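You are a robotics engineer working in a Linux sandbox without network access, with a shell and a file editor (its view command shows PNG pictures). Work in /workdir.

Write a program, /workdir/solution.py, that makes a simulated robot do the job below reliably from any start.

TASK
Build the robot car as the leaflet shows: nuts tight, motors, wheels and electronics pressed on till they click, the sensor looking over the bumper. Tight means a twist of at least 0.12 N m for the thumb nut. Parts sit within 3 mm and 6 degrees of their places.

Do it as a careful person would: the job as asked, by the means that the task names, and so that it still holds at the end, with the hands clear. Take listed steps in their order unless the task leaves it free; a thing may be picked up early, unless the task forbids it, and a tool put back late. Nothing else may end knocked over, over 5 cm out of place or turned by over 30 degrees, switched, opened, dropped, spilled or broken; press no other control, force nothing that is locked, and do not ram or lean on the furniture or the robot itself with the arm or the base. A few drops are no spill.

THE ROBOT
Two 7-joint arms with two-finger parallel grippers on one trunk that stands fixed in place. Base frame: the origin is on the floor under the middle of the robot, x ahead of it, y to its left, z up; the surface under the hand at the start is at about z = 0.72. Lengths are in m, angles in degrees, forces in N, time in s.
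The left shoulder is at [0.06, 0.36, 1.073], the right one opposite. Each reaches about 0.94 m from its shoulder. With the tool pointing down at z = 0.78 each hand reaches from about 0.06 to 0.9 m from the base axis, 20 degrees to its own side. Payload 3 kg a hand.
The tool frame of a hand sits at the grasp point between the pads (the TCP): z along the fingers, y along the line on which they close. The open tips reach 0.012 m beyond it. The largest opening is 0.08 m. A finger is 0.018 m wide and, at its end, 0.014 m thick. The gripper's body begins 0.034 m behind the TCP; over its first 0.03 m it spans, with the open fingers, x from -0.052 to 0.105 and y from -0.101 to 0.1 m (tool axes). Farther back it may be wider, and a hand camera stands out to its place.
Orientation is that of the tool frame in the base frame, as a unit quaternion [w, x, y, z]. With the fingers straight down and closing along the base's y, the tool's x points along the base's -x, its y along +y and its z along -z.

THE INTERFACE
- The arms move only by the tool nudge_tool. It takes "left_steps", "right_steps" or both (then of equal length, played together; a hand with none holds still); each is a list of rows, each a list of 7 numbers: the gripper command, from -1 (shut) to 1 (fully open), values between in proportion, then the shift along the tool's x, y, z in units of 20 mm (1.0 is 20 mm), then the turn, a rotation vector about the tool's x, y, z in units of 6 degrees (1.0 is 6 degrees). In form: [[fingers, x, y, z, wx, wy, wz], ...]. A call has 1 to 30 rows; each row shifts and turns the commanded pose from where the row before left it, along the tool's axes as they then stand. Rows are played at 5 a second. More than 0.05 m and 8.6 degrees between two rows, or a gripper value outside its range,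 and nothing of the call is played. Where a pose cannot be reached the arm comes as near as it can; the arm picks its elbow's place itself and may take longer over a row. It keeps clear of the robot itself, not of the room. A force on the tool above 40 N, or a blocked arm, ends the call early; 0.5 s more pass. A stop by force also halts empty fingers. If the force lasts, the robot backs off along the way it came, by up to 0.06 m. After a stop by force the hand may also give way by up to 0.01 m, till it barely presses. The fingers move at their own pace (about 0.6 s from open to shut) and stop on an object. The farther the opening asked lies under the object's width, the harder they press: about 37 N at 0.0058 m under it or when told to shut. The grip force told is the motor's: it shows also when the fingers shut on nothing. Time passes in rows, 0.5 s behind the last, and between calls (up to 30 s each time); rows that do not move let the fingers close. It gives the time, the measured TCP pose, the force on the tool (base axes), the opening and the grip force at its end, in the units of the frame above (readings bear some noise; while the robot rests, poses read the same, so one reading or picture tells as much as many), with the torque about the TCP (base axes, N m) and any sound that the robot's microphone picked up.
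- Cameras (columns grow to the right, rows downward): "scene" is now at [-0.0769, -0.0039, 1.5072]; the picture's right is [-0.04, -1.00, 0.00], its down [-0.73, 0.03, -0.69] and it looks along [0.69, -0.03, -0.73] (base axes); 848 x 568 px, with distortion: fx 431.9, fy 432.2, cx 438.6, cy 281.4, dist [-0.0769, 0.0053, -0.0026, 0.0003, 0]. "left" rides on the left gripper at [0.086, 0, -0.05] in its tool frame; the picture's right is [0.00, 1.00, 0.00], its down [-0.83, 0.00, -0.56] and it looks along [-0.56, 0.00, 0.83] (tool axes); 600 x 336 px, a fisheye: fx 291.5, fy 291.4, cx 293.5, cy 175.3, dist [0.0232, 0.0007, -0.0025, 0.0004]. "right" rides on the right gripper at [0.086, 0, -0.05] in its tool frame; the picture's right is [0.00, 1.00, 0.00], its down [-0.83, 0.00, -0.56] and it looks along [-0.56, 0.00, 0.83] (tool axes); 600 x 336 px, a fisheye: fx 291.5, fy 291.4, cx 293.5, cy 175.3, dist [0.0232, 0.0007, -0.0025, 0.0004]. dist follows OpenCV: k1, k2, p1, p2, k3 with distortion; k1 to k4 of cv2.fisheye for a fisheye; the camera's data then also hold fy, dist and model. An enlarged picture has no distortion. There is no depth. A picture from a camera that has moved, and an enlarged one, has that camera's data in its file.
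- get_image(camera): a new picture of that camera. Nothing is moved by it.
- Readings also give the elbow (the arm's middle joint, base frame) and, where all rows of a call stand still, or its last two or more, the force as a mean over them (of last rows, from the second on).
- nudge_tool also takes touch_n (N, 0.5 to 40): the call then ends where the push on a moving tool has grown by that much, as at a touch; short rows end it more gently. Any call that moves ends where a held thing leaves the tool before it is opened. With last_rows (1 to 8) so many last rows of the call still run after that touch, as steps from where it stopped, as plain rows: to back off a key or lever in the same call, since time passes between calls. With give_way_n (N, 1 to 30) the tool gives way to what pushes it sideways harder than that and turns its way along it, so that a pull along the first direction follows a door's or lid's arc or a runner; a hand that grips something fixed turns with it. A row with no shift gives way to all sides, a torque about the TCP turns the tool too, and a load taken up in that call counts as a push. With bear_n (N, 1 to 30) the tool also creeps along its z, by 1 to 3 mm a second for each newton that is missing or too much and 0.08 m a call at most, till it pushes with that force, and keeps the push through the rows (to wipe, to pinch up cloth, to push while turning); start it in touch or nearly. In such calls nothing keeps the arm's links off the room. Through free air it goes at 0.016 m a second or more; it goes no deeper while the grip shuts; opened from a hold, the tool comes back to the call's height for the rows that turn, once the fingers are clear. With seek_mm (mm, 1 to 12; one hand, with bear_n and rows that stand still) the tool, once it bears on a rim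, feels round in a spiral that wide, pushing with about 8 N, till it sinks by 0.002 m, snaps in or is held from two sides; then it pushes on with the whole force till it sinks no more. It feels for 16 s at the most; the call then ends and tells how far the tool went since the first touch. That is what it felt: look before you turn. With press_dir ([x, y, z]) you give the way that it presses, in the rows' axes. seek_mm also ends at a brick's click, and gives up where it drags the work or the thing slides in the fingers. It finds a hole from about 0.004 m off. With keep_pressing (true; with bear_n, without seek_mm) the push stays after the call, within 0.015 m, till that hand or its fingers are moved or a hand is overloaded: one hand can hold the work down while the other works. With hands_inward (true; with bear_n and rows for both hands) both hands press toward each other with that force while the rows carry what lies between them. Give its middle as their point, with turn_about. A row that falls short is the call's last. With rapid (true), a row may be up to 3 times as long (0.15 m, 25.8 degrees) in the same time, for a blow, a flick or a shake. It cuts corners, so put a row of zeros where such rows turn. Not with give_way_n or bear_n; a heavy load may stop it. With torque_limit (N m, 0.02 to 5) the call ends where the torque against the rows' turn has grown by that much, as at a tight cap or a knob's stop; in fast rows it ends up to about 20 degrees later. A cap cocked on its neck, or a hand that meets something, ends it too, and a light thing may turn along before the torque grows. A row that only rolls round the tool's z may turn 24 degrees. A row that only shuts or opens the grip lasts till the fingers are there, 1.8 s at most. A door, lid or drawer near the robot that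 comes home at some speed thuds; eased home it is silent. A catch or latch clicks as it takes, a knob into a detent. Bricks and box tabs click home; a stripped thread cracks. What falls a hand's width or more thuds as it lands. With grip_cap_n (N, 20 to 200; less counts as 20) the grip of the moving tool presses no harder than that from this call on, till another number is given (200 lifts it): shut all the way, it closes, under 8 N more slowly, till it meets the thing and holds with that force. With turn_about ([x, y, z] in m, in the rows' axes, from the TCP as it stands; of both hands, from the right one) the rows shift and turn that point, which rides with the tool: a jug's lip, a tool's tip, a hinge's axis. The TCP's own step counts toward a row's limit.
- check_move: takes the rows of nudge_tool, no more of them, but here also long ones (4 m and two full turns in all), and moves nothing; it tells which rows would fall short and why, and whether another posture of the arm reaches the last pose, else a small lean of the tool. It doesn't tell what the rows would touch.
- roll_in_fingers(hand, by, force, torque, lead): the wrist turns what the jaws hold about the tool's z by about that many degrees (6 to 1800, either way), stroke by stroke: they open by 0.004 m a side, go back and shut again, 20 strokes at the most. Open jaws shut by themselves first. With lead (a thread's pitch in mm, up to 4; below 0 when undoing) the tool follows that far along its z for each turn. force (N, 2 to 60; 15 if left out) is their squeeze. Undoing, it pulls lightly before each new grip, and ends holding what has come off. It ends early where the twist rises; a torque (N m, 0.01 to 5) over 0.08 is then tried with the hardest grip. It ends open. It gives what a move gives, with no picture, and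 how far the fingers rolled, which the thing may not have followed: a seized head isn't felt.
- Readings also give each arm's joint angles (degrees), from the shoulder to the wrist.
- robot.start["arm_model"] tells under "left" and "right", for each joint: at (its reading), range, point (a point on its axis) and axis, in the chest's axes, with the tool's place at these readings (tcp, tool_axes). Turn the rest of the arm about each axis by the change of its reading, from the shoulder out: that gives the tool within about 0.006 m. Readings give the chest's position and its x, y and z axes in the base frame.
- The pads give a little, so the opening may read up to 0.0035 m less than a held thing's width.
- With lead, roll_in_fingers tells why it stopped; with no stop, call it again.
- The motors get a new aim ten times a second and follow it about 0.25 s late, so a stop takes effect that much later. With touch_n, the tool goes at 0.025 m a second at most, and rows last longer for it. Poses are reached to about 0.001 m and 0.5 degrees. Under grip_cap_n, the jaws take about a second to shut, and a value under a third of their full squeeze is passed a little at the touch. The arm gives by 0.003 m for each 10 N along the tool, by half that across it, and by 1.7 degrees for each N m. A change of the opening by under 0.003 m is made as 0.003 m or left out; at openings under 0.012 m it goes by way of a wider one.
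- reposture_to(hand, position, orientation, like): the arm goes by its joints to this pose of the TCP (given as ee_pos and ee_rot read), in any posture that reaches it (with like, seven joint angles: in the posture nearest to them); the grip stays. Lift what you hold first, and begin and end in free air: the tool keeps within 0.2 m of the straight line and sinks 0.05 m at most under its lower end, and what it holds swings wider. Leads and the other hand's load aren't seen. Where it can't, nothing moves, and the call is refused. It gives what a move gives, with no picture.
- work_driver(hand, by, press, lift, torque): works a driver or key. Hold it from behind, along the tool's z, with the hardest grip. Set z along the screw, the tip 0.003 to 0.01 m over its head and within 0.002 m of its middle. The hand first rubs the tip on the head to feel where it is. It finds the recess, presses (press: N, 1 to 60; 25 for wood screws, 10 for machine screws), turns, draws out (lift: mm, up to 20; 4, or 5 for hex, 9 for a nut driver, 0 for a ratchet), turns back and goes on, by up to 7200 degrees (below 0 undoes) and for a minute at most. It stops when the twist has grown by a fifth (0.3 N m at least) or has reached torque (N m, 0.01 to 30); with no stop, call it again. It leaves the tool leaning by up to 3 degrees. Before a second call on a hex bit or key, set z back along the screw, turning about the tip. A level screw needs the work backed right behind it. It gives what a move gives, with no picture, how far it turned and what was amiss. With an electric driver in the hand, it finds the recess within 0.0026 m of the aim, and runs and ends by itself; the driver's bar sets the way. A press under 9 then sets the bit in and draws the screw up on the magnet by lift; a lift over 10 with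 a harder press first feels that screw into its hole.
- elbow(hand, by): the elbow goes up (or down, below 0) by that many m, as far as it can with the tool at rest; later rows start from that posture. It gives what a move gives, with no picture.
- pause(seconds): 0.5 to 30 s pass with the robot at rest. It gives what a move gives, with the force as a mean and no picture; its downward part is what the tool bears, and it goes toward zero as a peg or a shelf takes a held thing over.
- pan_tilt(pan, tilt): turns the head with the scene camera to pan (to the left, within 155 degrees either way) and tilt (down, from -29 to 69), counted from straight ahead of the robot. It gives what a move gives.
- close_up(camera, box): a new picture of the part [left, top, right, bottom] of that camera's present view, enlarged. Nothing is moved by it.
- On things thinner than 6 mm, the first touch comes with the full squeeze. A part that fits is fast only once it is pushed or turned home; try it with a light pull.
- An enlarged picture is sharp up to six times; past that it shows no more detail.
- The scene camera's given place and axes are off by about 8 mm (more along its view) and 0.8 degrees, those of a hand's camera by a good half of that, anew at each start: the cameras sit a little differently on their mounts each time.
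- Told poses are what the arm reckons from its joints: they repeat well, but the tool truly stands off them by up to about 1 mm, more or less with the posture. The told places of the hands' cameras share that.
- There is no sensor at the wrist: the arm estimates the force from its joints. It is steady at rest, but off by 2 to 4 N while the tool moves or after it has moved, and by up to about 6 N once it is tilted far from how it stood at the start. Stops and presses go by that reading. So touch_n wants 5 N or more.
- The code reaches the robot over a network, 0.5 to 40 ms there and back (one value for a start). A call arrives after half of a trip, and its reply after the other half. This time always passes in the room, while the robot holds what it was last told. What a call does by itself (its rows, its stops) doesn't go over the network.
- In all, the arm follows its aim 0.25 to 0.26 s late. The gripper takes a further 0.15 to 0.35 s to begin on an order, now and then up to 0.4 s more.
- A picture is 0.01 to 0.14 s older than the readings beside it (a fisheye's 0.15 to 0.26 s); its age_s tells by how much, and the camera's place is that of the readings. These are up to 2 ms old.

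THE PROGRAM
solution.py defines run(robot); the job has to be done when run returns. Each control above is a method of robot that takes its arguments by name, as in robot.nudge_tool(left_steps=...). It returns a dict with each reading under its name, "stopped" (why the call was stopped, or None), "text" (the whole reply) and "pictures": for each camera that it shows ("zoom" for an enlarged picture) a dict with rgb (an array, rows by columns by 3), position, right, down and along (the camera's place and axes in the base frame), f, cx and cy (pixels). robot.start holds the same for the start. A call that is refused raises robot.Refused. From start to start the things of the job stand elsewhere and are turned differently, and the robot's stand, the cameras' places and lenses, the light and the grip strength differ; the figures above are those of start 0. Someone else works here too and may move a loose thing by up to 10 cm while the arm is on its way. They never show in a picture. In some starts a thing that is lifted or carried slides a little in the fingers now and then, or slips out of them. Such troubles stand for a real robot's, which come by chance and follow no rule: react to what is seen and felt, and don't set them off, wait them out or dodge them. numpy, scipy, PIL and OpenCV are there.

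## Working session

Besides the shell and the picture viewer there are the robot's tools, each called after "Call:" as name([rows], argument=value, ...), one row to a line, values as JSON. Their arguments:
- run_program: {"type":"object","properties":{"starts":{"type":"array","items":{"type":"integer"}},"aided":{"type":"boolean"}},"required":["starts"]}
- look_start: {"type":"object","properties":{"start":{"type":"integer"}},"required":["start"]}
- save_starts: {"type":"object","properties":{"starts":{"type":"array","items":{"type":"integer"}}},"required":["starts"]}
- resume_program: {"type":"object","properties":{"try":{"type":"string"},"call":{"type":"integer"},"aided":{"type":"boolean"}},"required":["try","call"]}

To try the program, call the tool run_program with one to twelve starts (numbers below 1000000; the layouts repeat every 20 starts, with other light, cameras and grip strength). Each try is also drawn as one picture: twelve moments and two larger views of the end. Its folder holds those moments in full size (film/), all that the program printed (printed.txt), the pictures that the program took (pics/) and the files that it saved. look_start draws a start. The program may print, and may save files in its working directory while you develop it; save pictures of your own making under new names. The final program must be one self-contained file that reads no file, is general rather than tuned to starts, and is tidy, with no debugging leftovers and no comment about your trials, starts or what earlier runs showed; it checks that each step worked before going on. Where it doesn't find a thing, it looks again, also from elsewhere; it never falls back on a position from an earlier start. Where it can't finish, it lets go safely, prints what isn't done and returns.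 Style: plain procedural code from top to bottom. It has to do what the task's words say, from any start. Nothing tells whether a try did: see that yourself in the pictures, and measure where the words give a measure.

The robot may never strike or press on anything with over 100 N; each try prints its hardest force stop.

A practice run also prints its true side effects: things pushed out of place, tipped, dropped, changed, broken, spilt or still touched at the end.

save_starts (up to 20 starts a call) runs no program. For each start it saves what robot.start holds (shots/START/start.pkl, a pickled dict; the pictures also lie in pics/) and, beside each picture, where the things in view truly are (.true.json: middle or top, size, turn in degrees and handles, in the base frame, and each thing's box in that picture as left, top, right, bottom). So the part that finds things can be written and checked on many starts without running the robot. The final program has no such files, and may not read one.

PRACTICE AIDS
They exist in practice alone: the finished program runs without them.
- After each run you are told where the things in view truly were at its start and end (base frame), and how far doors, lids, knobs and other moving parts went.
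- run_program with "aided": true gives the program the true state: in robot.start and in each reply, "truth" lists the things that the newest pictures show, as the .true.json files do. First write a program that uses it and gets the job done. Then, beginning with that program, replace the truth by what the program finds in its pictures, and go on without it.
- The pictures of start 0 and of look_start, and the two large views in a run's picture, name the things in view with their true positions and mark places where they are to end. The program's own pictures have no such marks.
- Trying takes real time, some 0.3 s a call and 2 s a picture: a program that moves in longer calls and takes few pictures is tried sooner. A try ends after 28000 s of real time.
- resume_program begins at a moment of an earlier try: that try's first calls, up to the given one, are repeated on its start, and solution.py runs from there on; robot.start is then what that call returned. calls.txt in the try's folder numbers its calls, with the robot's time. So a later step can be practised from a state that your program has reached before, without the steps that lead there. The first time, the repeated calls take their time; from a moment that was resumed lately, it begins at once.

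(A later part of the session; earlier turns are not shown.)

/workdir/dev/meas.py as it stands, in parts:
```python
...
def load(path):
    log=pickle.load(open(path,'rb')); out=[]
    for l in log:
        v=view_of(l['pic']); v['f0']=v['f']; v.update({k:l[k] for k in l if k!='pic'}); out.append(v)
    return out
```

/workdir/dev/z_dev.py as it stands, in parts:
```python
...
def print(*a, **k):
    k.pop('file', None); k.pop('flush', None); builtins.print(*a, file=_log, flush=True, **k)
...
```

Call:
run_program(starts=[100,101,102,103,104,105,106,107,108,109,110,111], aided=true)

```text
start 100: the program ran to its end; ended at 6 s after 7 calls; force stops 0; side effects: none; picture: runs/031_start100/film.png
truly, at the start (base frame, m): battery pack middle [0.672, 0.195, 0.749], turned -90.0 degrees; bumper bar middle [0.527, 0.165, 0.747], turned -90.0 degrees; upper deck middle [0.595, -0.328, 0.749], turned -90.0 degrees; deck spacer middle [0.672, 0.115, 0.753], turned -90.0 degrees; deck spacer middle [0.642, 0.07, 0.753], turned -90.0 degrees; deck spacer middle [0.612, 0.115, 0.753], turned -90.0 degrees; deck spacer middle [0.582, 0.07, 0.753], turned -90.0 degrees; red banded motor middle [0.762, 0.125, 0.751], turned -90.0 degrees; car wheel middle [0.761, 0.208, 0.773], turned 180.0 degrees; blue banded motor middle [0.762, -0.245, 0.751], turned -90.0 degrees; car wheel middle [0.761, -0.328, 0.773], turned 0.0 degrees; thumb nut middle [0.535, 0.018, 0.745], turned -90.0 degrees; thumb nut middle [0.535, -0.034, 0.745], turned -90.0 degrees; thumb nut middle [0.535, -0.086, 0.745], turned -90.0 degrees; thumb nut middle [0.535, -0.138, 0.745], turned -90.0 degrees; control board middle [0.652, -0.23, 0.752], turned -90.0 degrees
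truly, at the end (base frame, m): battery pack middle [0.672, 0.195, 0.749], turned -90.0 degrees; bumper bar middle [0.527, 0.165, 0.747], turned -90.0 degrees; upper deck middle [0.595, -0.328, 0.749], turned -90.0 degrees; deck spacer middle [0.672, 0.115, 0.753], turned -90.0 degrees; deck spacer middle [0.642, 0.07, 0.753], turned -90.0 degrees; deck spacer middle [0.612, 0.115, 0.753], turned -90.0 degrees; deck spacer middle [0.582, 0.07, 0.753], turned -90.0 degrees; red banded motor middle [0.762, 0.125, 0.751], turned -90.0 degrees; car wheel middle [0.761, 0.208, 0.773], turned 180.0 degrees; blue banded motor middle [0.762, -0.245, 0.751], turned -90.0 degrees; car wheel middle [0.761, -0.328, 0.773], turned 0.0 degrees; thumb nut middle [0.535, 0.018, 0.745], turned -90.0 degrees; thumb nut middle [0.535, -0.034, 0.745], turned -90.0 degrees; thumb nut middle [0.535, -0.086, 0.745], turned -90.0 degrees; thumb nut middle [0.535, -0.138, 0.745], turned -90.0 degrees; control board middle [0.652, -0.23, 0.752], turned -90.0 degrees

start 101: the program ran to its end; ended at 6 s after 7 calls; force stops 0; side effects: none; picture: runs/031_start101/film.png
truly, at the start (base frame, m): battery pack middle [0.622, 0.145, 0.749], turned -90.0 degrees; bumper bar middle [0.477, 0.115, 0.747], turned -90.0 degrees; upper deck middle [0.545, -0.378, 0.749], turned -90.0 degrees; deck spacer middle [0.622, 0.065, 0.753], turned -90.0 degrees; deck spacer middle [0.592, 0.02, 0.753], turned -90.0 degrees; deck spacer middle [0.562, 0.065, 0.753], turned -90.0 degrees; deck spacer middle [0.532, 0.02, 0.753], turned -90.0 degrees; red banded motor middle [0.712, 0.075, 0.751], turned -90.0 degrees; car wheel middle [0.711, 0.158, 0.773], turned -180.0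 degrees; blue banded motor middle [0.712, -0.295, 0.751], turned -90.0 degrees; car wheel middle [0.711, -0.378, 0.773], turned 0.0 degrees; thumb nut middle [0.485, -0.032, 0.745], turned -90.0 degrees; thumb nut middle [0.485, -0.084, 0.745], turned -90.0 degrees; thumb nut middle [0.485, -0.136, 0.745], turned -90.0 degrees; thumb nut middle [0.485, -0.188, 0.745], turned -90.0 degrees; control board middle [0.602, -0.28, 0.752], turned -90.0 degrees
truly, at the end (base frame, m): battery pack middle [0.622, 0.145, 0.749], turned -90.0 degrees; bumper bar middle [0.477, 0.115, 0.747], turned -90.0 degrees; upper deck middle [0.545, -0.378, 0.749], turned -90.0 degrees; deck spacer middle [0.622, 0.065, 0.753], turned -90.0 degrees; deck spacer middle [0.592, 0.02, 0.753], turned -90.0 degrees; deck spacer middle [0.562, 0.065, 0.753], turned -90.0 degrees; deck spacer middle [0.532, 0.02, 0.753], turned -90.0 degrees; red banded motor middle [0.712, 0.075, 0.751], turned -90.0 degrees; car wheel middle [0.711, 0.158, 0.773], turned -180.0 degrees; blue banded motor middle [0.712, -0.295, 0.751], turned -90.0 degrees; car wheel middle [0.711, -0.378, 0.773], turned 0.0 degrees; thumb nut middle [0.485, -0.032, 0.745], turned -90.0 degrees; thumb nut middle [0.485, -0.084, 0.745], turned -90.0 degrees; thumb nut middle [0.485, -0.136, 0.745], turned -90.0 degrees; thumb nut middle [0.485, -0.188, 0.745], turned -90.0 degrees; control board middle [0.602, -0.28, 0.752], turned -90.0 degrees

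start 102: the program ran to its end; ended at 6 s after 7 calls; force stops 0; side effects: none; picture: runs/031_start102/film.png
truly, at the start (base frame, m): battery pack middle [0.572, 0.245, 0.749], turned -90.0 degrees; bumper bar middle [0.427, 0.215, 0.747], turned -90.0 degrees; upper deck middle [0.495, -0.278, 0.749], turned -90.0 degrees; deck spacer middle [0.572, 0.165, 0.753], turned -90.0 degrees; deck spacer middle [0.542, 0.12, 0.753], turned -90.0 degrees; deck spacer middle [0.512, 0.165, 0.753], turned -90.0 degrees; deck spacer middle [0.482, 0.12, 0.753], turned -90.0 degrees; red banded motor middle [0.662, 0.175, 0.751], turned -90.0 degrees; car wheel middle [0.661, 0.258, 0.773], turned -180.0 degrees; blue banded motor middle [0.662, -0.195, 0.751], turned -90.0 degrees; car wheel middle [0.661, -0.278, 0.773], turned 0.0 degrees; thumb nut middle [0.435, 0.068, 0.745], turned -90.0 degrees; thumb nut middle [0.435, 0.016, 0.745], turned -90.0 degrees; thumb nut middle [0.435, -0.036, 0.745], turned -90.0 degrees; thumb nut middle [0.435, -0.088, 0.745], turned -90.0 degrees; control board middle [0.552, -0.18, 0.752], turned -90.0 degrees
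truly, at the end (base frame, m): battery pack middle [0.572, 0.245, 0.749], turned -90.0 degrees; bumper bar middle [0.427, 0.215, 0.747], turned -90.0 degrees; upper deck middle [0.495, -0.278, 0.749], turned -90.0 degrees; deck spacer middle [0.572, 0.165, 0.753], turned -90.0 degrees; deck spacer middle [0.542, 0.12, 0.753], turned -90.0 degrees; deck spacer middle [0.512, 0.165, 0.753], turned -90.0 degrees; deck spacer middle [0.482, 0.12, 0.753], turned -90.0 degrees; red banded motor middle [0.662, 0.175, 0.751], turned -90.0 degrees; car wheel middle [0.661, 0.258, 0.773], turned -180.0 degrees; blue banded motor middle [0.662, -0.195, 0.751], turned -90.0 degrees; car wheel middle [0.661, -0.278, 0.773], turned 0.0 degrees; thumb nut middle [0.435, 0.068, 0.745], turned -90.0 degrees; thumb nut middle [0.435, 0.016, 0.745], turned -90.0 degrees; thumb nut middle [0.435, -0.036, 0.745], turned -90.0 degrees; thumb nut middle [0.435, -0.088, 0.745], turned -90.0 degrees; control board middle [0.552, -0.18, 0.752], turned -90.0 degrees

start 103: the program ran to its end; ended at 6 s after 7 calls; force stops 0; side effects: none; picture: runs/031_start103/film.png
truly, at the start (base frame, m): battery pack middle [0.622, 0.145, 0.749], turned -90.0 degrees; bumper bar middle [0.477, 0.115, 0.747], turned -90.0 degrees; upper deck middle [0.545, -0.378, 0.749], turned -90.0 degrees; deck spacer middle [0.622, 0.065, 0.753], turned -90.0 degrees; deck spacer middle [0.592, 0.02, 0.753], turned -90.0 degrees; deck spacer middle [0.562, 0.065, 0.753], turned -90.0 degrees; deck spacer middle [0.532, 0.02, 0.753], turned -90.0 degrees; red banded motor middle [0.712, 0.075, 0.751], turned -90.0 degrees; car wheel middle [0.711, 0.158, 0.773], turned -180.0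 degrees; blue banded motor middle [0.712, -0.295, 0.751], turned -90.0 degrees; car wheel middle [0.711, -0.378, 0.773], turned 0.0 degrees; thumb nut middle [0.485, -0.032, 0.745], turned -90.0 degrees; thumb nut middle [0.485, -0.084, 0.745], turned -90.0 degrees; thumb nut middle [0.485, -0.136, 0.745], turned -90.0 degrees; thumb nut middle [0.485, -0.188, 0.745], turned -90.0 degrees; control board middle [0.602, -0.28, 0.752], turned -90.0 degrees
truly, at the end (base frame, m): battery pack middle [0.622, 0.145, 0.749], turned -90.0 degrees; bumper bar middle [0.477, 0.115, 0.747], turned -90.0 degrees; upper deck middle [0.545, -0.378, 0.749], turned -90.0 degrees; deck spacer middle [0.622, 0.065, 0.753], turned -90.0 degrees; deck spacer middle [0.592, 0.02, 0.753], turned -90.0 degrees; deck spacer middle [0.562, 0.065, 0.753], turned -90.0 degrees; deck spacer middle [0.532, 0.02, 0.753], turned -90.0 degrees; red banded motor middle [0.712, 0.075, 0.751], turned -90.0 degrees; car wheel middle [0.711, 0.158, 0.773], turned -180.0 degrees; blue banded motor middle [0.712, -0.295, 0.751], turned -90.0 degrees; car wheel middle [0.711, -0.378, 0.773], turned 0.0 degrees; thumb nut middle [0.485, -0.032, 0.745], turned -90.0 degrees; thumb nut middle [0.485, -0.084, 0.745], turned -90.0 degrees; thumb nut middle [0.485, -0.136, 0.745], turned -90.0 degrees; thumb nut middle [0.485, -0.188, 0.745], turned -90.0 degrees; control board middle [0.602, -0.28, 0.752], turned -90.0 degrees

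start 104: the program ran to its end; ended at 6 s after 7 calls; force stops 0; side effects: none; picture: runs/031_start104/film.png
truly, at the start (base frame, m): battery pack middle [0.522, 0.195, 0.749], turned -90.0 degrees; bumper bar middle [0.377, 0.165, 0.747], turned -90.0 degrees; upper deck middle [0.445, -0.328, 0.749], turned -90.0 degrees; deck spacer middle [0.522, 0.115, 0.753], turned -90.0 degrees; deck spacer middle [0.492, 0.07, 0.753], turned -90.0 degrees; deck spacer middle [0.462, 0.115, 0.753], turned -90.0 degrees; deck spacer middle [0.432, 0.07, 0.753], turned -90.0 degrees; red banded motor middle [0.612, 0.125, 0.751], turned -90.0 degrees; car wheel middle [0.611, 0.208, 0.773], turned -180.0 degrees; blue banded motor middle [0.612, -0.245, 0.751], turned -90.0 degrees; car wheel middle [0.611, -0.328, 0.773], turned 0.0 degrees; thumb nut middle [0.385, 0.018, 0.745], turned -90.0 degrees; thumb nut middle [0.385, -0.034, 0.745], turned -90.0 degrees; thumb nut middle [0.385, -0.086, 0.745], turned -90.0 degrees; thumb nut middle [0.385, -0.138, 0.745], turned -90.0 degrees; control board middle [0.502, -0.23, 0.752], turned -90.0 degrees
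truly, at the end (base frame, m): battery pack middle [0.522, 0.195, 0.749], turned -90.0 degrees; bumper bar middle [0.377, 0.165, 0.747], turned -90.0 degrees; upper deck middle [0.445, -0.328, 0.749], turned -90.0 degrees; deck spacer middle [0.522, 0.115, 0.753], turned -90.0 degrees; deck spacer middle [0.492, 0.07, 0.753], turned -90.0 degrees; deck spacer middle [0.462, 0.115, 0.753], turned -90.0 degrees; deck spacer middle [0.432, 0.07, 0.753], turned -90.0 degrees; red banded motor middle [0.612, 0.125, 0.751], turned -90.0 degrees; car wheel middle [0.611, 0.208, 0.773], turned -180.0 degrees; blue banded motor middle [0.612, -0.245, 0.751], turned -90.0 degrees; car wheel middle [0.611, -0.328, 0.773], turned 0.0 degrees; thumb nut middle [0.385, 0.018, 0.745], turned -90.0 degrees; thumb nut middle [0.385, -0.034, 0.745], turned -90.0 degrees; thumb nut middle [0.385, -0.086, 0.745], turned -90.0 degrees; thumb nut middle [0.385, -0.138, 0.745], turned -90.0 degrees; control board middle [0.502, -0.23, 0.752], turned -90.0 degrees

start 105: the program ran to its end; ended at 6 s after 7 calls; force stops 0; side effects: none; picture: runs/031_start105/film.png
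truly, at the start (base frame, m): battery pack middle [0.622, 0.195, 0.749], turned -90.0 degrees; bumper bar middle [0.477, 0.165, 0.747], turned -90.0 degrees; upper deck middle [0.545, -0.328, 0.749], turned -90.0 degrees; deck spacer middle [0.622, 0.115, 0.753], turned -90.0 degrees; deck spacer middle [0.592, 0.07, 0.753], turned -90.0 degrees; deck spacer middle [0.562, 0.115, 0.753], turned -90.0 degrees; deck spacer middle [0.532, 0.07, 0.753], turned -90.0 degrees; red banded motor middle [0.712, 0.125, 0.751], turned -90.0 degrees; car wheel middle [0.711, 0.208, 0.773], turned -180.0 degrees; blue banded motor middle [0.712, -0.245, 0.751], turned -90.0 degrees; car wheel middle [0.711, -0.328, 0.773], turned 0.0 degrees; thumb nut middle [0.485, 0.018, 0.745], turned -90.0 degrees; thumb nut middle [0.485, -0.034, 0.745], turned -90.0 degrees; thumb nut middle [0.485, -0.086, 0.745], turned -90.0 degrees; thumb nut middle [0.485, -0.138, 0.745], turned -90.0 degrees; control board middle [0.602, -0.23, 0.752], turned -90.0 degrees
truly, at the end (base frame, m): battery pack middle [0.622, 0.195, 0.749], turned -90.0 degrees; bumper bar middle [0.477, 0.165, 0.747], turned -90.0 degrees; upper deck middle [0.545, -0.328, 0.749], turned -90.0 degrees; deck spacer middle [0.622, 0.115, 0.753], turned -90.0 degrees; deck spacer middle [0.592, 0.07, 0.753], turned -90.0 degrees; deck spacer middle [0.562, 0.115, 0.753], turned -90.0 degrees; deck spacer middle [0.532, 0.07, 0.753], turned -90.0 degrees; red banded motor middle [0.712, 0.125, 0.751], turned -90.0 degrees; car wheel middle [0.711, 0.208, 0.773], turned -180.0 degrees; blue banded motor middle [0.712, -0.245, 0.751], turned -90.0 degrees; car wheel middle [0.711, -0.328, 0.773], turned 0.0 degrees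; thumb nut middle [0.485, 0.018, 0.745], turned -90.0 degrees; thumb nut middle [0.485, -0.034, 0.745], turned -90.0 degrees; thumb nut middle [0.485, -0.086, 0.745], turned -90.0 degrees; thumb nut middle [0.485, -0.138, 0.745], turned -90.0 degrees; control board middle [0.602, -0.23, 0.752], turned -90.0 degrees

start 106: the program ran to its end; ended at 6 s after 7 calls; force stops 0; side effects: none; picture: runs/031_start106/film.png
truly, at the start (base frame, m): battery pack middle [0.522, 0.295, 0.749], turned -90.0 degrees; bumper bar middle [0.377, 0.265, 0.747], turned -90.0 degrees; upper deck middle [0.445, -0.228, 0.749], turned -90.0 degrees; deck spacer middle [0.522, 0.215, 0.753], turned -90.0 degrees; deck spacer middle [0.492, 0.17, 0.753], turned -90.0 degrees; deck spacer middle [0.462, 0.215, 0.753], turned -90.0 degrees; deck spacer middle [0.432, 0.17, 0.753], turned -90.0 degrees; red banded motor middle [0.612, 0.225, 0.751], turned -90.0 degrees; car wheel middle [0.611, 0.308, 0.773], turned 180.0 degrees; blue banded motor middle [0.612, -0.145, 0.751], turned -90.0 degrees; car wheel middle [0.611, -0.228, 0.773], turned 0.0 degrees; thumb nut middle [0.385, 0.118, 0.745], turned -90.0 degrees; thumb nut middle [0.385, 0.066, 0.745], turned -90.0 degrees; thumb nut middle [0.385, 0.014, 0.745], turned -90.0 degrees; thumb nut middle [0.385, -0.038, 0.745], turned -90.0 degrees; control board middle [0.502, -0.13, 0.752], turned -90.0 degrees
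truly, at the end (base frame, m): battery pack middle [0.522, 0.295, 0.749], turned -90.0 degrees; bumper bar middle [0.377, 0.265, 0.747], turned -90.0 degrees; upper deck middle [0.445, -0.228, 0.749], turned -90.0 degrees; deck spacer middle [0.522, 0.215, 0.753], turned -90.0 degrees; deck spacer middle [0.492, 0.17, 0.753], turned -90.0 degrees; deck spacer middle [0.462, 0.215, 0.753], turned -90.0 degrees; deck spacer middle [0.432, 0.17, 0.753], turned -90.0 degrees; red banded motor middle [0.612, 0.225, 0.751], turned -90.0 degrees; car wheel middle [0.611, 0.308, 0.773], turned 180.0 degrees; blue banded motor middle [0.612, -0.145, 0.751], turned -90.0 degrees; car wheel middle [0.611, -0.228, 0.773], turned 0.0 degrees; thumb nut middle [0.385, 0.118, 0.745], turned -90.0 degrees; thumb nut middle [0.385, 0.066, 0.745], turned -90.0 degrees; thumb nut middle [0.385, 0.014, 0.745], turned -90.0 degrees; thumb nut middle [0.385, -0.038, 0.745], turned -90.0 degrees; control board middle [0.502, -0.13, 0.752], turned -90.0 degrees

start 107: the program ran to its end; ended at 6 s after 7 calls; force stops 0; side effects: none; picture: runs/031_start107/film.png
truly, at the start (base frame, m): battery pack middle [0.672, 0.295, 0.749], turned -90.0 degrees; bumper bar middle [0.527, 0.265, 0.747], turned -90.0 degrees; upper deck middle [0.595, -0.228, 0.749], turned -90.0 degrees; deck spacer middle [0.672, 0.215, 0.753], turned -90.0 degrees; deck spacer middle [0.642, 0.17, 0.753], turned -90.0 degrees; deck spacer middle [0.612, 0.215, 0.753], turned -90.0 degrees; deck spacer middle [0.582, 0.17, 0.753], turned -90.0 degrees; red banded motor middle [0.762, 0.225, 0.751], turned -90.0 degrees; car wheel middle [0.761, 0.308, 0.773], turned -180.0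 degrees; blue banded motor middle [0.762, -0.145, 0.751], turned -90.0 degrees; car wheel middle [0.761, -0.228, 0.773], turned 0.0 degrees; thumb nut middle [0.535, 0.118, 0.745], turned -90.0 degrees; thumb nut middle [0.535, 0.066, 0.745], turned -90.0 degrees; thumb nut middle [0.535, 0.014, 0.745], turned -90.0 degrees; thumb nut middle [0.535, -0.038, 0.745], turned -90.0 degrees; control board middle [0.652, -0.13, 0.752], turned -90.0 degrees
truly, at the end (base frame, m): battery pack middle [0.672, 0.295, 0.749], turned -90.0 degrees; bumper bar middle [0.527, 0.265, 0.747], turned -90.0 degrees; upper deck middle [0.595, -0.228, 0.749], turned -90.0 degrees; deck spacer middle [0.672, 0.215, 0.753], turned -90.0 degrees; deck spacer middle [0.642, 0.17, 0.753], turned -90.0 degrees; deck spacer middle [0.612, 0.215, 0.753], turned -90.0 degrees; deck spacer middle [0.582, 0.17, 0.753], turned -90.0 degrees; red banded motor middle [0.762, 0.225, 0.751], turned -90.0 degrees; car wheel middle [0.761, 0.308, 0.773], turned -180.0 degrees; blue banded motor middle [0.762, -0.145, 0.751], turned -90.0 degrees; car wheel middle [0.761, -0.228, 0.773], turned 0.0 degrees; thumb nut middle [0.535, 0.118, 0.745], turned -90.0 degrees; thumb nut middle [0.535, 0.066, 0.745], turned -90.0 degrees; thumb nut middle [0.535, 0.014, 0.745], turned -90.0 degrees; thumb nut middle [0.535, -0.038, 0.745], turned -90.0 degrees; control board middle [0.652, -0.13, 0.752], turned -90.0 degrees

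start 108: the program ran to its end; ended at 6 s after 7 calls; force stops 0; side effects: none; picture: runs/031_start108/film.png
truly, at the start (base frame, m): battery pack middle [0.522, 0.195, 0.749], turned -90.0 degrees; bumper bar middle [0.377, 0.165, 0.747], turned -90.0 degrees; upper deck middle [0.445, -0.328, 0.749], turned -90.0 degrees; deck spacer middle [0.522, 0.115, 0.753], turned -90.0 degrees; deck spacer middle [0.492, 0.07, 0.753], turned -90.0 degrees; deck spacer middle [0.462, 0.115, 0.753], turned -90.0 degrees; deck spacer middle [0.432, 0.07, 0.753], turned -90.0 degrees; red banded motor middle [0.612, 0.125, 0.751], turned -90.0 degrees; car wheel middle [0.611, 0.208, 0.773], turned 180.0 degrees; blue banded motor middle [0.612, -0.245, 0.751], turned -90.0 degrees; car wheel middle [0.611, -0.328, 0.773], turned 0.0 degrees; thumb nut middle [0.385, 0.018, 0.745], turned -90.0 degrees; thumb nut middle [0.385, -0.034, 0.745], turned -90.0 degrees; thumb nut middle [0.385, -0.086, 0.745], turned -90.0 degrees; thumb nut middle [0.385, -0.138, 0.745], turned -90.0 degrees; control board middle [0.502, -0.23, 0.752], turned -90.0 degrees
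truly, at the end (base frame, m): battery pack middle [0.522, 0.195, 0.749], turned -90.0 degrees; bumper bar middle [0.377, 0.165, 0.747], turned -90.0 degrees; upper deck middle [0.445, -0.328, 0.749], turned -90.0 degrees; deck spacer middle [0.522, 0.115, 0.753], turned -90.0 degrees; deck spacer middle [0.492, 0.07, 0.753], turned -90.0 degrees; deck spacer middle [0.462, 0.115, 0.753], turned -90.0 degrees; deck spacer middle [0.432, 0.07, 0.753], turned -90.0 degrees; red banded motor middle [0.612, 0.125, 0.751], turned -90.0 degrees; car wheel middle [0.611, 0.208, 0.773], turned 180.0 degrees; blue banded motor middle [0.612, -0.245, 0.751], turned -90.0 degrees; car wheel middle [0.611, -0.328, 0.773], turned 0.0 degrees; thumb nut middle [0.385, 0.018, 0.745], turned -90.0 degrees; thumb nut middle [0.385, -0.034, 0.745], turned -90.0 degrees; thumb nut middle [0.385, -0.086, 0.745], turned -90.0 degrees; thumb nut middle [0.385, -0.138, 0.745], turned -90.0 degrees; control board middle [0.502, -0.23, 0.752], turned -90.0 degrees

start 109: the program ran to its end; ended at 6 s after 7 calls; force stops 0; side effects: none; picture: runs/031_start109/film.png
truly, at the start (base frame, m): battery pack middle [0.722, 0.145, 0.749], turned -90.0 degrees; bumper bar middle [0.577, 0.115, 0.747], turned -90.0 degrees; upper deck middle [0.645, -0.378, 0.749], turned -90.0 degrees; deck spacer middle [0.722, 0.065, 0.753], turned -90.0 degrees; deck spacer middle [0.692, 0.02, 0.753], turned -90.0 degrees; deck spacer middle [0.662, 0.065, 0.753], turned -90.0 degrees; deck spacer middle [0.632, 0.02, 0.753], turned -90.0 degrees; red banded motor middle [0.812, 0.075, 0.751], turned -90.0 degrees; car wheel middle [0.811, 0.158, 0.773], turned -180.0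 degrees; blue banded motor middle [0.812, -0.295, 0.751], turned -90.0 degrees; car wheel middle [0.811, -0.378, 0.773], turned 0.0 degrees; thumb nut middle [0.585, -0.032, 0.745], turned -90.0 degrees; thumb nut middle [0.585, -0.084, 0.745], turned -90.0 degrees; thumb nut middle [0.585, -0.136, 0.745], turned -90.0 degrees; thumb nut middle [0.585, -0.188, 0.745], turned -90.0 degrees; control board middle [0.702, -0.28, 0.752], turned -90.0 degrees
truly, at the end (base frame, m): battery pack middle [0.722, 0.145, 0.749], turned -90.0 degrees; bumper bar middle [0.577, 0.115, 0.747], turned -90.0 degrees; upper deck middle [0.645, -0.378, 0.749], turned -90.0 degrees; deck spacer middle [0.722, 0.065, 0.753], turned -90.0 degrees; deck spacer middle [0.692, 0.02, 0.753], turned -90.0 degrees; deck spacer middle [0.662, 0.065, 0.753], turned -90.0 degrees; deck spacer middle [0.632, 0.02, 0.753], turned -90.0 degrees; red banded motor middle [0.812, 0.075, 0.751], turned -90.0 degrees; car wheel middle [0.811, 0.158, 0.773], turned -180.0 degrees; blue banded motor middle [0.812, -0.295, 0.751], turned -90.0 degrees; car wheel middle [0.811, -0.378, 0.773], turned 0.0 degrees; thumb nut middle [0.585, -0.032, 0.745], turned -90.0 degrees; thumb nut middle [0.585, -0.084, 0.745], turned -90.0 degrees; thumb nut middle [0.585, -0.136, 0.745], turned -90.0 degrees; thumb nut middle [0.585, -0.188, 0.745], turned -90.0 degrees; control board middle [0.702, -0.28, 0.752], turned -90.0 degrees

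start 110: the program ran to its end; ended at 6 s after 7 calls; force stops 0; side effects: none; picture: runs/031_start110/film.png
truly, at the start (base frame, m): battery pack middle [0.572, 0.095, 0.749], turned -90.0 degrees; bumper bar middle [0.427, 0.065, 0.747], turned -90.0 degrees; upper deck middle [0.495, -0.428, 0.749], turned -90.0 degrees; deck spacer middle [0.572, 0.015, 0.753], turned -90.0 degrees; deck spacer middle [0.542, -0.03, 0.753], turned -90.0 degrees; deck spacer middle [0.512, 0.015, 0.753], turned -90.0 degrees; deck spacer middle [0.482, -0.03, 0.753], turned -90.0 degrees; red banded motor middle [0.662, 0.025, 0.751], turned -90.0 degrees; car wheel middle [0.661, 0.108, 0.773], turned -180.0 degrees; blue banded motor middle [0.662, -0.345, 0.751], turned -90.0 degrees; car wheel middle [0.661, -0.428, 0.773], turned 0.0 degrees; thumb nut middle [0.435, -0.082, 0.745], turned -90.0 degrees; thumb nut middle [0.435, -0.134, 0.745], turned -90.0 degrees; thumb nut middle [0.435, -0.186, 0.745], turned -90.0 degrees; thumb nut middle [0.435, -0.238, 0.745], turned -90.0 degrees; control board middle [0.552, -0.33, 0.752], turned -90.0 degrees
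truly, at the end (base frame, m): battery pack middle [0.572, 0.095, 0.749], turned -90.0 degrees; bumper bar middle [0.427, 0.065, 0.747], turned -90.0 degrees; upper deck middle [0.495, -0.428, 0.749], turned -90.0 degrees; deck spacer middle [0.572, 0.015, 0.753], turned -90.0 degrees; deck spacer middle [0.542, -0.03, 0.753], turned -90.0 degrees; deck spacer middle [0.512, 0.015, 0.753], turned -90.0 degrees; deck spacer middle [0.482, -0.03, 0.753], turned -90.0 degrees; red banded motor middle [0.662, 0.025, 0.751], turned -90.0 degrees; car wheel middle [0.661, 0.108, 0.773], turned -180.0 degrees; blue banded motor middle [0.662, -0.345, 0.751], turned -90.0 degrees; car wheel middle [0.661, -0.428, 0.773], turned 0.0 degrees; thumb nut middle [0.435, -0.082, 0.745], turned -90.0 degrees; thumb nut middle [0.435, -0.134, 0.745], turned -90.0 degrees; thumb nut middle [0.435, -0.186, 0.745], turned -90.0 degrees; thumb nut middle [0.435, -0.238, 0.745], turned -90.0 degrees; control board middle [0.552, -0.33, 0.752], turned -90.0 degrees

start 111: the program ran to its end; ended at 5 s after 7 calls; force stops 0; side effects: none; picture: runs/031_start111/film.png
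truly, at the start (base frame, m): battery pack middle [0.622, 0.145, 0.749], turned -90.0 degrees; bumper bar middle [0.477, 0.115, 0.747], turned -90.0 degrees; upper deck middle [0.545, -0.378, 0.749], turned -90.0 degrees; deck spacer middle [0.622, 0.065, 0.753], turned -90.0 degrees; deck spacer middle [0.592, 0.02, 0.753], turned -90.0 degrees; deck spacer middle [0.562, 0.065, 0.753], turned -90.0 degrees; deck spacer middle [0.532, 0.02, 0.753], turned -90.0 degrees; red banded motor middle [0.712, 0.075, 0.751], turned -90.0 degrees; car wheel middle [0.711, 0.158, 0.773], turned 180.0 degrees; blue banded motor middle [0.712, -0.295, 0.751], turned -90.0 degrees; car wheel middle [0.711, -0.378, 0.773], turned 0.0 degrees; thumb nut middle [0.485, -0.032, 0.745], turned -90.0 degrees; thumb nut middle [0.485, -0.084, 0.745], turned -90.0 degrees; thumb nut middle [0.485, -0.136, 0.745], turned -90.0 degrees; thumb nut middle [0.485, -0.188, 0.745], turned -90.0 degrees; control board middle [0.602, -0.28, 0.752], turned -90.0 degrees
truly, at the end (base frame, m): battery pack middle [0.622, 0.145, 0.749], turned -90.0 degrees; bumper bar middle [0.477, 0.115, 0.747], turned -90.0 degrees; upper deck middle [0.545, -0.378, 0.749], turned -90.0 degrees; deck spacer middle [0.622, 0.065, 0.753], turned -90.0 degrees; deck spacer middle [0.592, 0.02, 0.753], turned -90.0 degrees; deck spacer middle [0.562, 0.065, 0.753], turned -90.0 degrees; deck spacer middle [0.532, 0.02, 0.753], turned -90.0 degrees; red banded motor middle [0.712, 0.075, 0.751], turned -90.0 degrees; car wheel middle [0.711, 0.158, 0.773], turned 180.0 degrees; blue banded motor middle [0.712, -0.295, 0.751], turned -90.0 degrees; car wheel middle [0.711, -0.378, 0.773], turned 0.0 degrees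; thumb nut middle [0.485, -0.032, 0.745], turned -90.0 degrees; thumb nut middle [0.485, -0.084, 0.745], turned -90.0 degrees; thumb nut middle [0.485, -0.136, 0.745], turned -90.0 degrees; thumb nut middle [0.485, -0.188, 0.745], turned -90.0 degrees; control board middle [0.602, -0.28, 0.752], turned -90.0 degrees
```

Call:
save_starts(starts=[200,201,202,203,204,205,206,207,208,209,210,211,212,213,214,215,216,217,218,219])

```text
shots/200: start.pkl, pics/000_scene.true.json, pics/000_right.true.json, pics/000_left.true.json
shots/201: start.pkl, pics/000_scene.true.json, pics/000_right.true.json, pics/000_left.true.json
shots/202: start.pkl, pics/000_scene.true.json, pics/000_right.true.json, pics/000_left.true.json
shots/203: start.pkl, pics/000_scene.true.json, pics/000_right.true.json, pics/000_left.true.json
shots/204: start.pkl, pics/000_scene.true.json, pics/000_right.true.json, pics/000_left.true.json
shots/205: start.pkl, pics/000_scene.true.json, pics/000_right.true.json, pics/000_left.true.json
shots/206: start.pkl, pics/000_scene.true.json, pics/000_right.true.json, pics/000_left.true.json
shots/207: start.pkl, pics/000_scene.true.json, pics/000_right.true.json, pics/000_left.true.json
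shots/208: start.pkl, pics/000_scene.true.json, pics/000_right.true.json, pics/000_left.true.json
shots/209: start.pkl, pics/000_scene.true.json, pics/000_right.true.json, pics/000_left.true.json
shots/210: start.pkl, pics/000_scene.true.json, pics/000_right.true.json, pics/000_left.true.json
shots/211: start.pkl, pics/000_scene.true.json, pics/000_right.true.json, pics/000_left.true.json
shots/212: start.pkl, pics/000_scene.true.json, pics/000_right.true.json, pics/000_left.true.json
shots/213: start.pkl, pics/000_scene.true.json, pics/000_right.true.json, pics/000_left.true.json
shots/214: start.pkl, pics/000_scene.true.json, pics/000_right.true.json, pics/000_left.true.json
shots/215: start.pkl, pics/000_scene.true.json, pics/000_right.true.json, pics/000_left.true.json
shots/216: start.pkl, pics/000_scene.true.json, pics/000_right.true.json, pics/000_left.true.json
shots/217: start.pkl, pics/000_scene.true.json, pics/000_right.true.json, pics/000_left.true.json
shots/218: start.pkl, pics/000_scene.true.json, pics/000_right.true.json, pics/000_left.true.json
shots/219: start.pkl, pics/000_scene.true.json, pics/000_right.true.json, pics/000_left.true.json
```

```bash
cd /workdir; ls runs/031_start100; ls runs/0*/ov/views_cal* | wc -l; ls runs/030_start76/pics | head -5; ls runs/030_start76/pics | wc -l
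```

```text
calls.txt
film
film.png
light.pkl
log.txt
pics
printed.txt
solution.py
19
000_left.json
000_left.png
000_right.json
000_right.png
000_scene.json
242
```

Call:
save_starts(starts=[220,221,222,223,224,225,226,227,228,229,230,231,232,233,234,235,236,237,238,239])

```text
shots/220: start.pkl, pics/000_scene.true.json, pics/000_right.true.json, pics/000_left.true.json
shots/221: start.pkl, pics/000_scene.true.json, pics/000_right.true.json, pics/000_left.true.json
shots/222: start.pkl, pics/000_scene.true.json, pics/000_right.true.json, pics/000_left.true.json
shots/223: start.pkl, pics/000_scene.true.json, pics/000_right.true.json, pics/000_left.true.json
shots/224: start.pkl, pics/000_scene.true.json, pics/000_right.true.json, pics/000_left.true.json
shots/225: start.pkl, pics/000_scene.true.json, pics/000_right.true.json, pics/000_left.true.json
shots/226: start.pkl, pics/000_scene.true.json, pics/000_right.true.json, pics/000_left.true.json
shots/227: start.pkl, pics/000_scene.true.json, pics/000_right.true.json, pics/000_left.true.json
shots/228: start.pkl, pics/000_scene.true.json, pics/000_right.true.json, pics/000_left.true.json
shots/229: start.pkl, pics/000_scene.true.json, pics/000_right.true.json, pics/000_left.true.json
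shots/230: start.pkl, pics/000_scene.true.json, pics/000_right.true.json, pics/000_left.true.json
shots/231: start.pkl, pics/000_scene.true.json, pics/000_right.true.json, pics/000_left.true.json
shots/232: start.pkl, pics/000_scene.true.json, pics/000_right.true.json, pics/000_left.true.json
shots/233: start.pkl, pics/000_scene.true.json, pics/000_right.true.json, pics/000_left.true.json
shots/234: start.pkl, pics/000_scene.true.json, pics/000_right.true.json, pics/000_left.true.json
shots/235: start.pkl, pics/000_scene.true.json, pics/000_right.true.json, pics/000_left.true.json
shots/236: start.pkl, pics/000_scene.true.json, pics/000_right.true.json, pics/000_left.true.json
shots/237: start.pkl, pics/000_scene.true.json, pics/000_right.true.json, pics/000_left.true.json
shots/238: start.pkl, pics/000_scene.true.json, pics/000_right.true.json, pics/000_left.true.json
shots/239: start.pkl, pics/000_scene.true.json, pics/000_right.true.json, pics/000_left.true.json
```

Call:
save_starts(starts=[240,241,242,243,244,245,246,247,248,249,250,251,252,253,254,255,256,257,258,259])

```text
shots/240: start.pkl, pics/000_scene.true.json, pics/000_right.true.json, pics/000_left.true.json
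shots/241: start.pkl, pics/000_scene.true.json, pics/000_right.true.json, pics/000_left.true.json
shots/242: start.pkl, pics/000_scene.true.json, pics/000_right.true.json, pics/000_left.true.json
shots/243: start.pkl, pics/000_scene.true.json, pics/000_right.true.json, pics/000_left.true.json
shots/244: start.pkl, pics/000_scene.true.json, pics/000_right.true.json, pics/000_left.true.json
shots/245: start.pkl, pics/000_scene.true.json, pics/000_right.true.json, pics/000_left.true.json
shots/246: start.pkl, pics/000_scene.true.json, pics/000_right.true.json, pics/000_left.true.json
shots/247: start.pkl, pics/000_scene.true.json, pics/000_right.true.json, pics/000_left.true.json
shots/248: start.pkl, pics/000_scene.true.json, pics/000_right.true.json, pics/000_left.true.json
shots/249: start.pkl, pics/000_scene.true.json, pics/000_right.true.json, pics/000_left.true.json
shots/250: start.pkl, pics/000_scene.true.json, pics/000_right.true.json, pics/000_left.true.json
shots/251: start.pkl, pics/000_scene.true.json, pics/000_right.true.json, pics/000_left.true.json
shots/252: start.pkl, pics/000_scene.true.json, pics/000_right.true.json, pics/000_left.true.json
shots/253: start.pkl, pics/000_scene.true.json, pics/000_right.true.json, pics/000_left.true.json
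shots/254: start.pkl, pics/000_scene.true.json, pics/000_right.true.json, pics/000_left.true.json
shots/255: start.pkl, pics/000_scene.true.json, pics/000_right.true.json, pics/000_left.true.json
shots/256: start.pkl, pics/000_scene.true.json, pics/000_right.true.json, pics/000_left.true.json
shots/257: start.pkl, pics/000_scene.true.json, pics/000_right.true.json, pics/000_left.true.json
shots/258: start.pkl, pics/000_scene.true.json, pics/000_right.true.json, pics/000_left.true.json
shots/259: start.pkl, pics/000_scene.true.json, pics/000_right.true.json, pics/000_left.true.json
```

```bash
cd /workdir; cat > /tmp/sheet_l.py <<'E'
import pickle,glob,json,numpy as np,cv2
ims=[]
for d in sorted(glob.glob('/workdir/shots/*'),key=lambda s:int(s.split('/')[-1])):
    S=pickle.load(open(d+'/start.pkl','rb')); p=S['pictures']['scene']; T=json.load(open(d+'/pics/000_scene.true.json'))['things']
    B=np.array([t['box'] for t in T]); cx=int((B[:,0].min()+B[:,2].max())/2); cy=int((B[:,1].min()+B[:,3].max())/2)
    im=cv2.getRectSubPix(p['rgb'],(320,150),(cx,cy)).copy(); im=cv2.resize(im,(200,94),interpolation=cv2.INTER_AREA)
    cv2.putText(im,d.split('/')[-1],(2,12),0,.45,(255,0,0),1); ims.append(im)
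o=np.vstack([np.hstack(ims[i:i+8]) for i in range(0,len(ims)-7,8)]); cv2.imwrite('/tmp/a.png',o[...,::-1]); print(len(ims))
E
python /tmp/sheet_l.py
```

```text
Traceback (most recent call last):
  File "/tmp/sheet_l.py", line 5, in <module>
    B=np.array([t['box'] for t in T]); cx=int((B[:,0].min()+B[:,2].max())/2); cy=int((B[:,1].min()+B[:,3].max())/2)
                ~^^^^^^^
KeyError: 'box'
```

View /tmp/a.png

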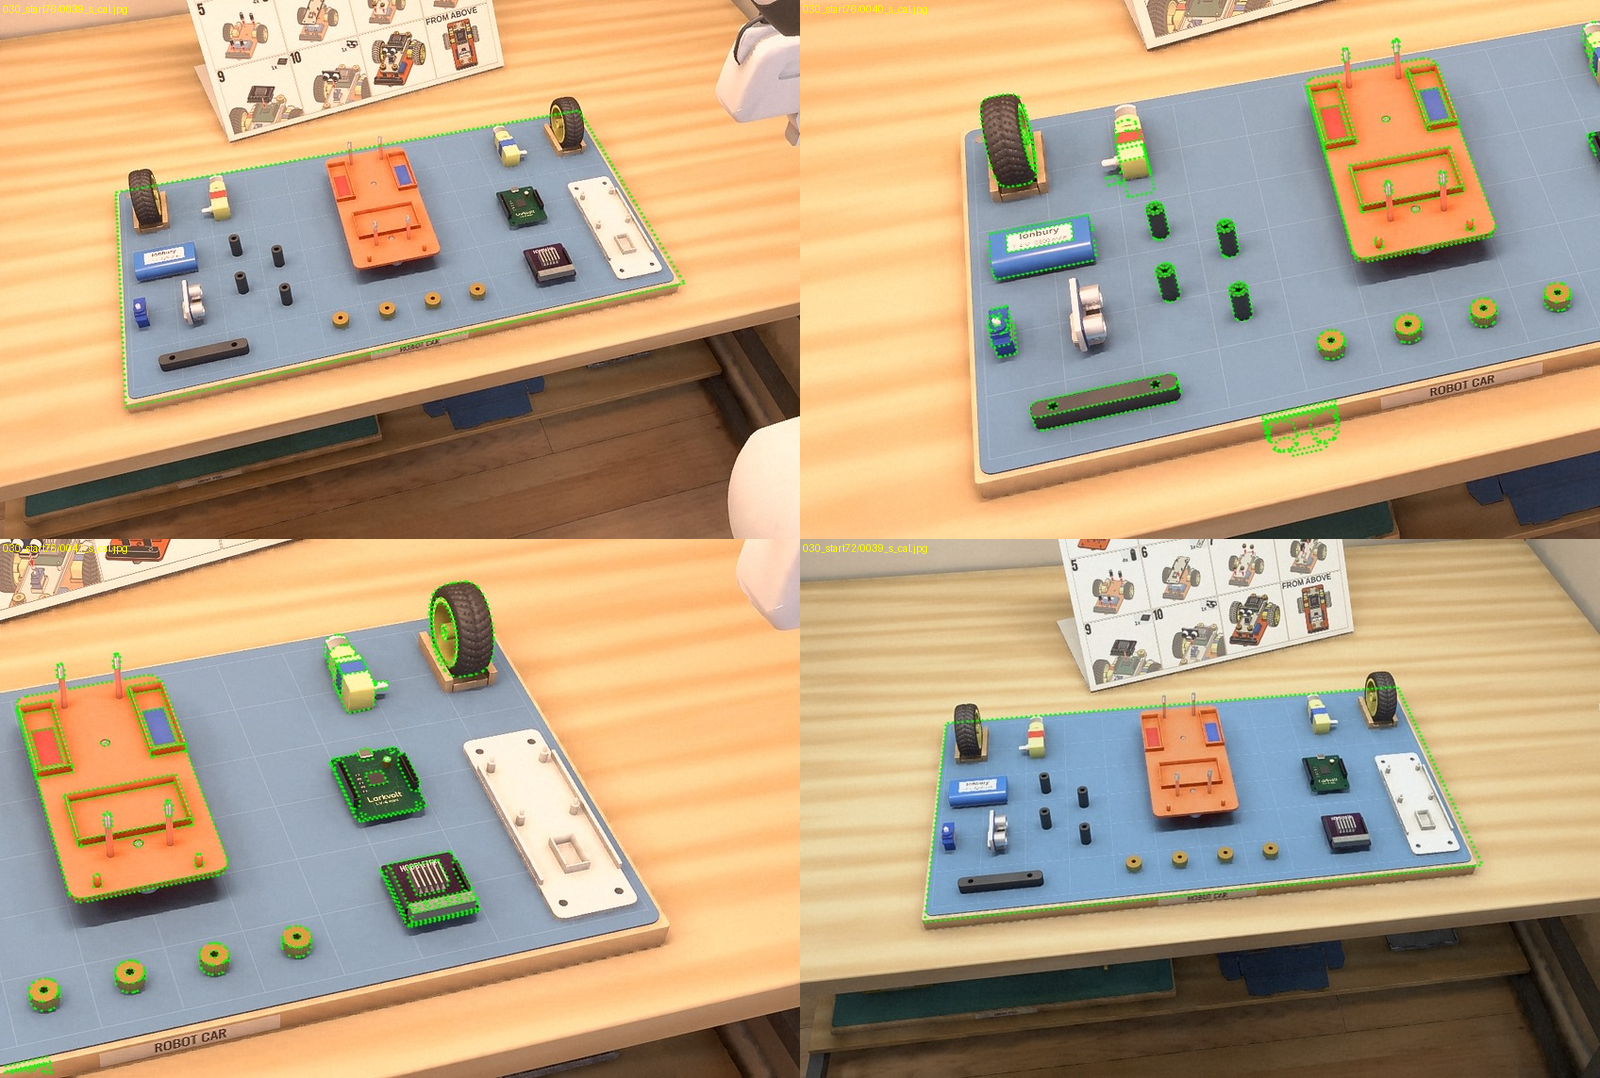

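```bash
cd /workdir; sed -i "s/for t in T\])/for t in T if 'box' in t])/" /tmp/sheet_l.py; python /tmp/sheet_l.py && cp /tmp/a.png /tmp/b.png
```

```text
80
```

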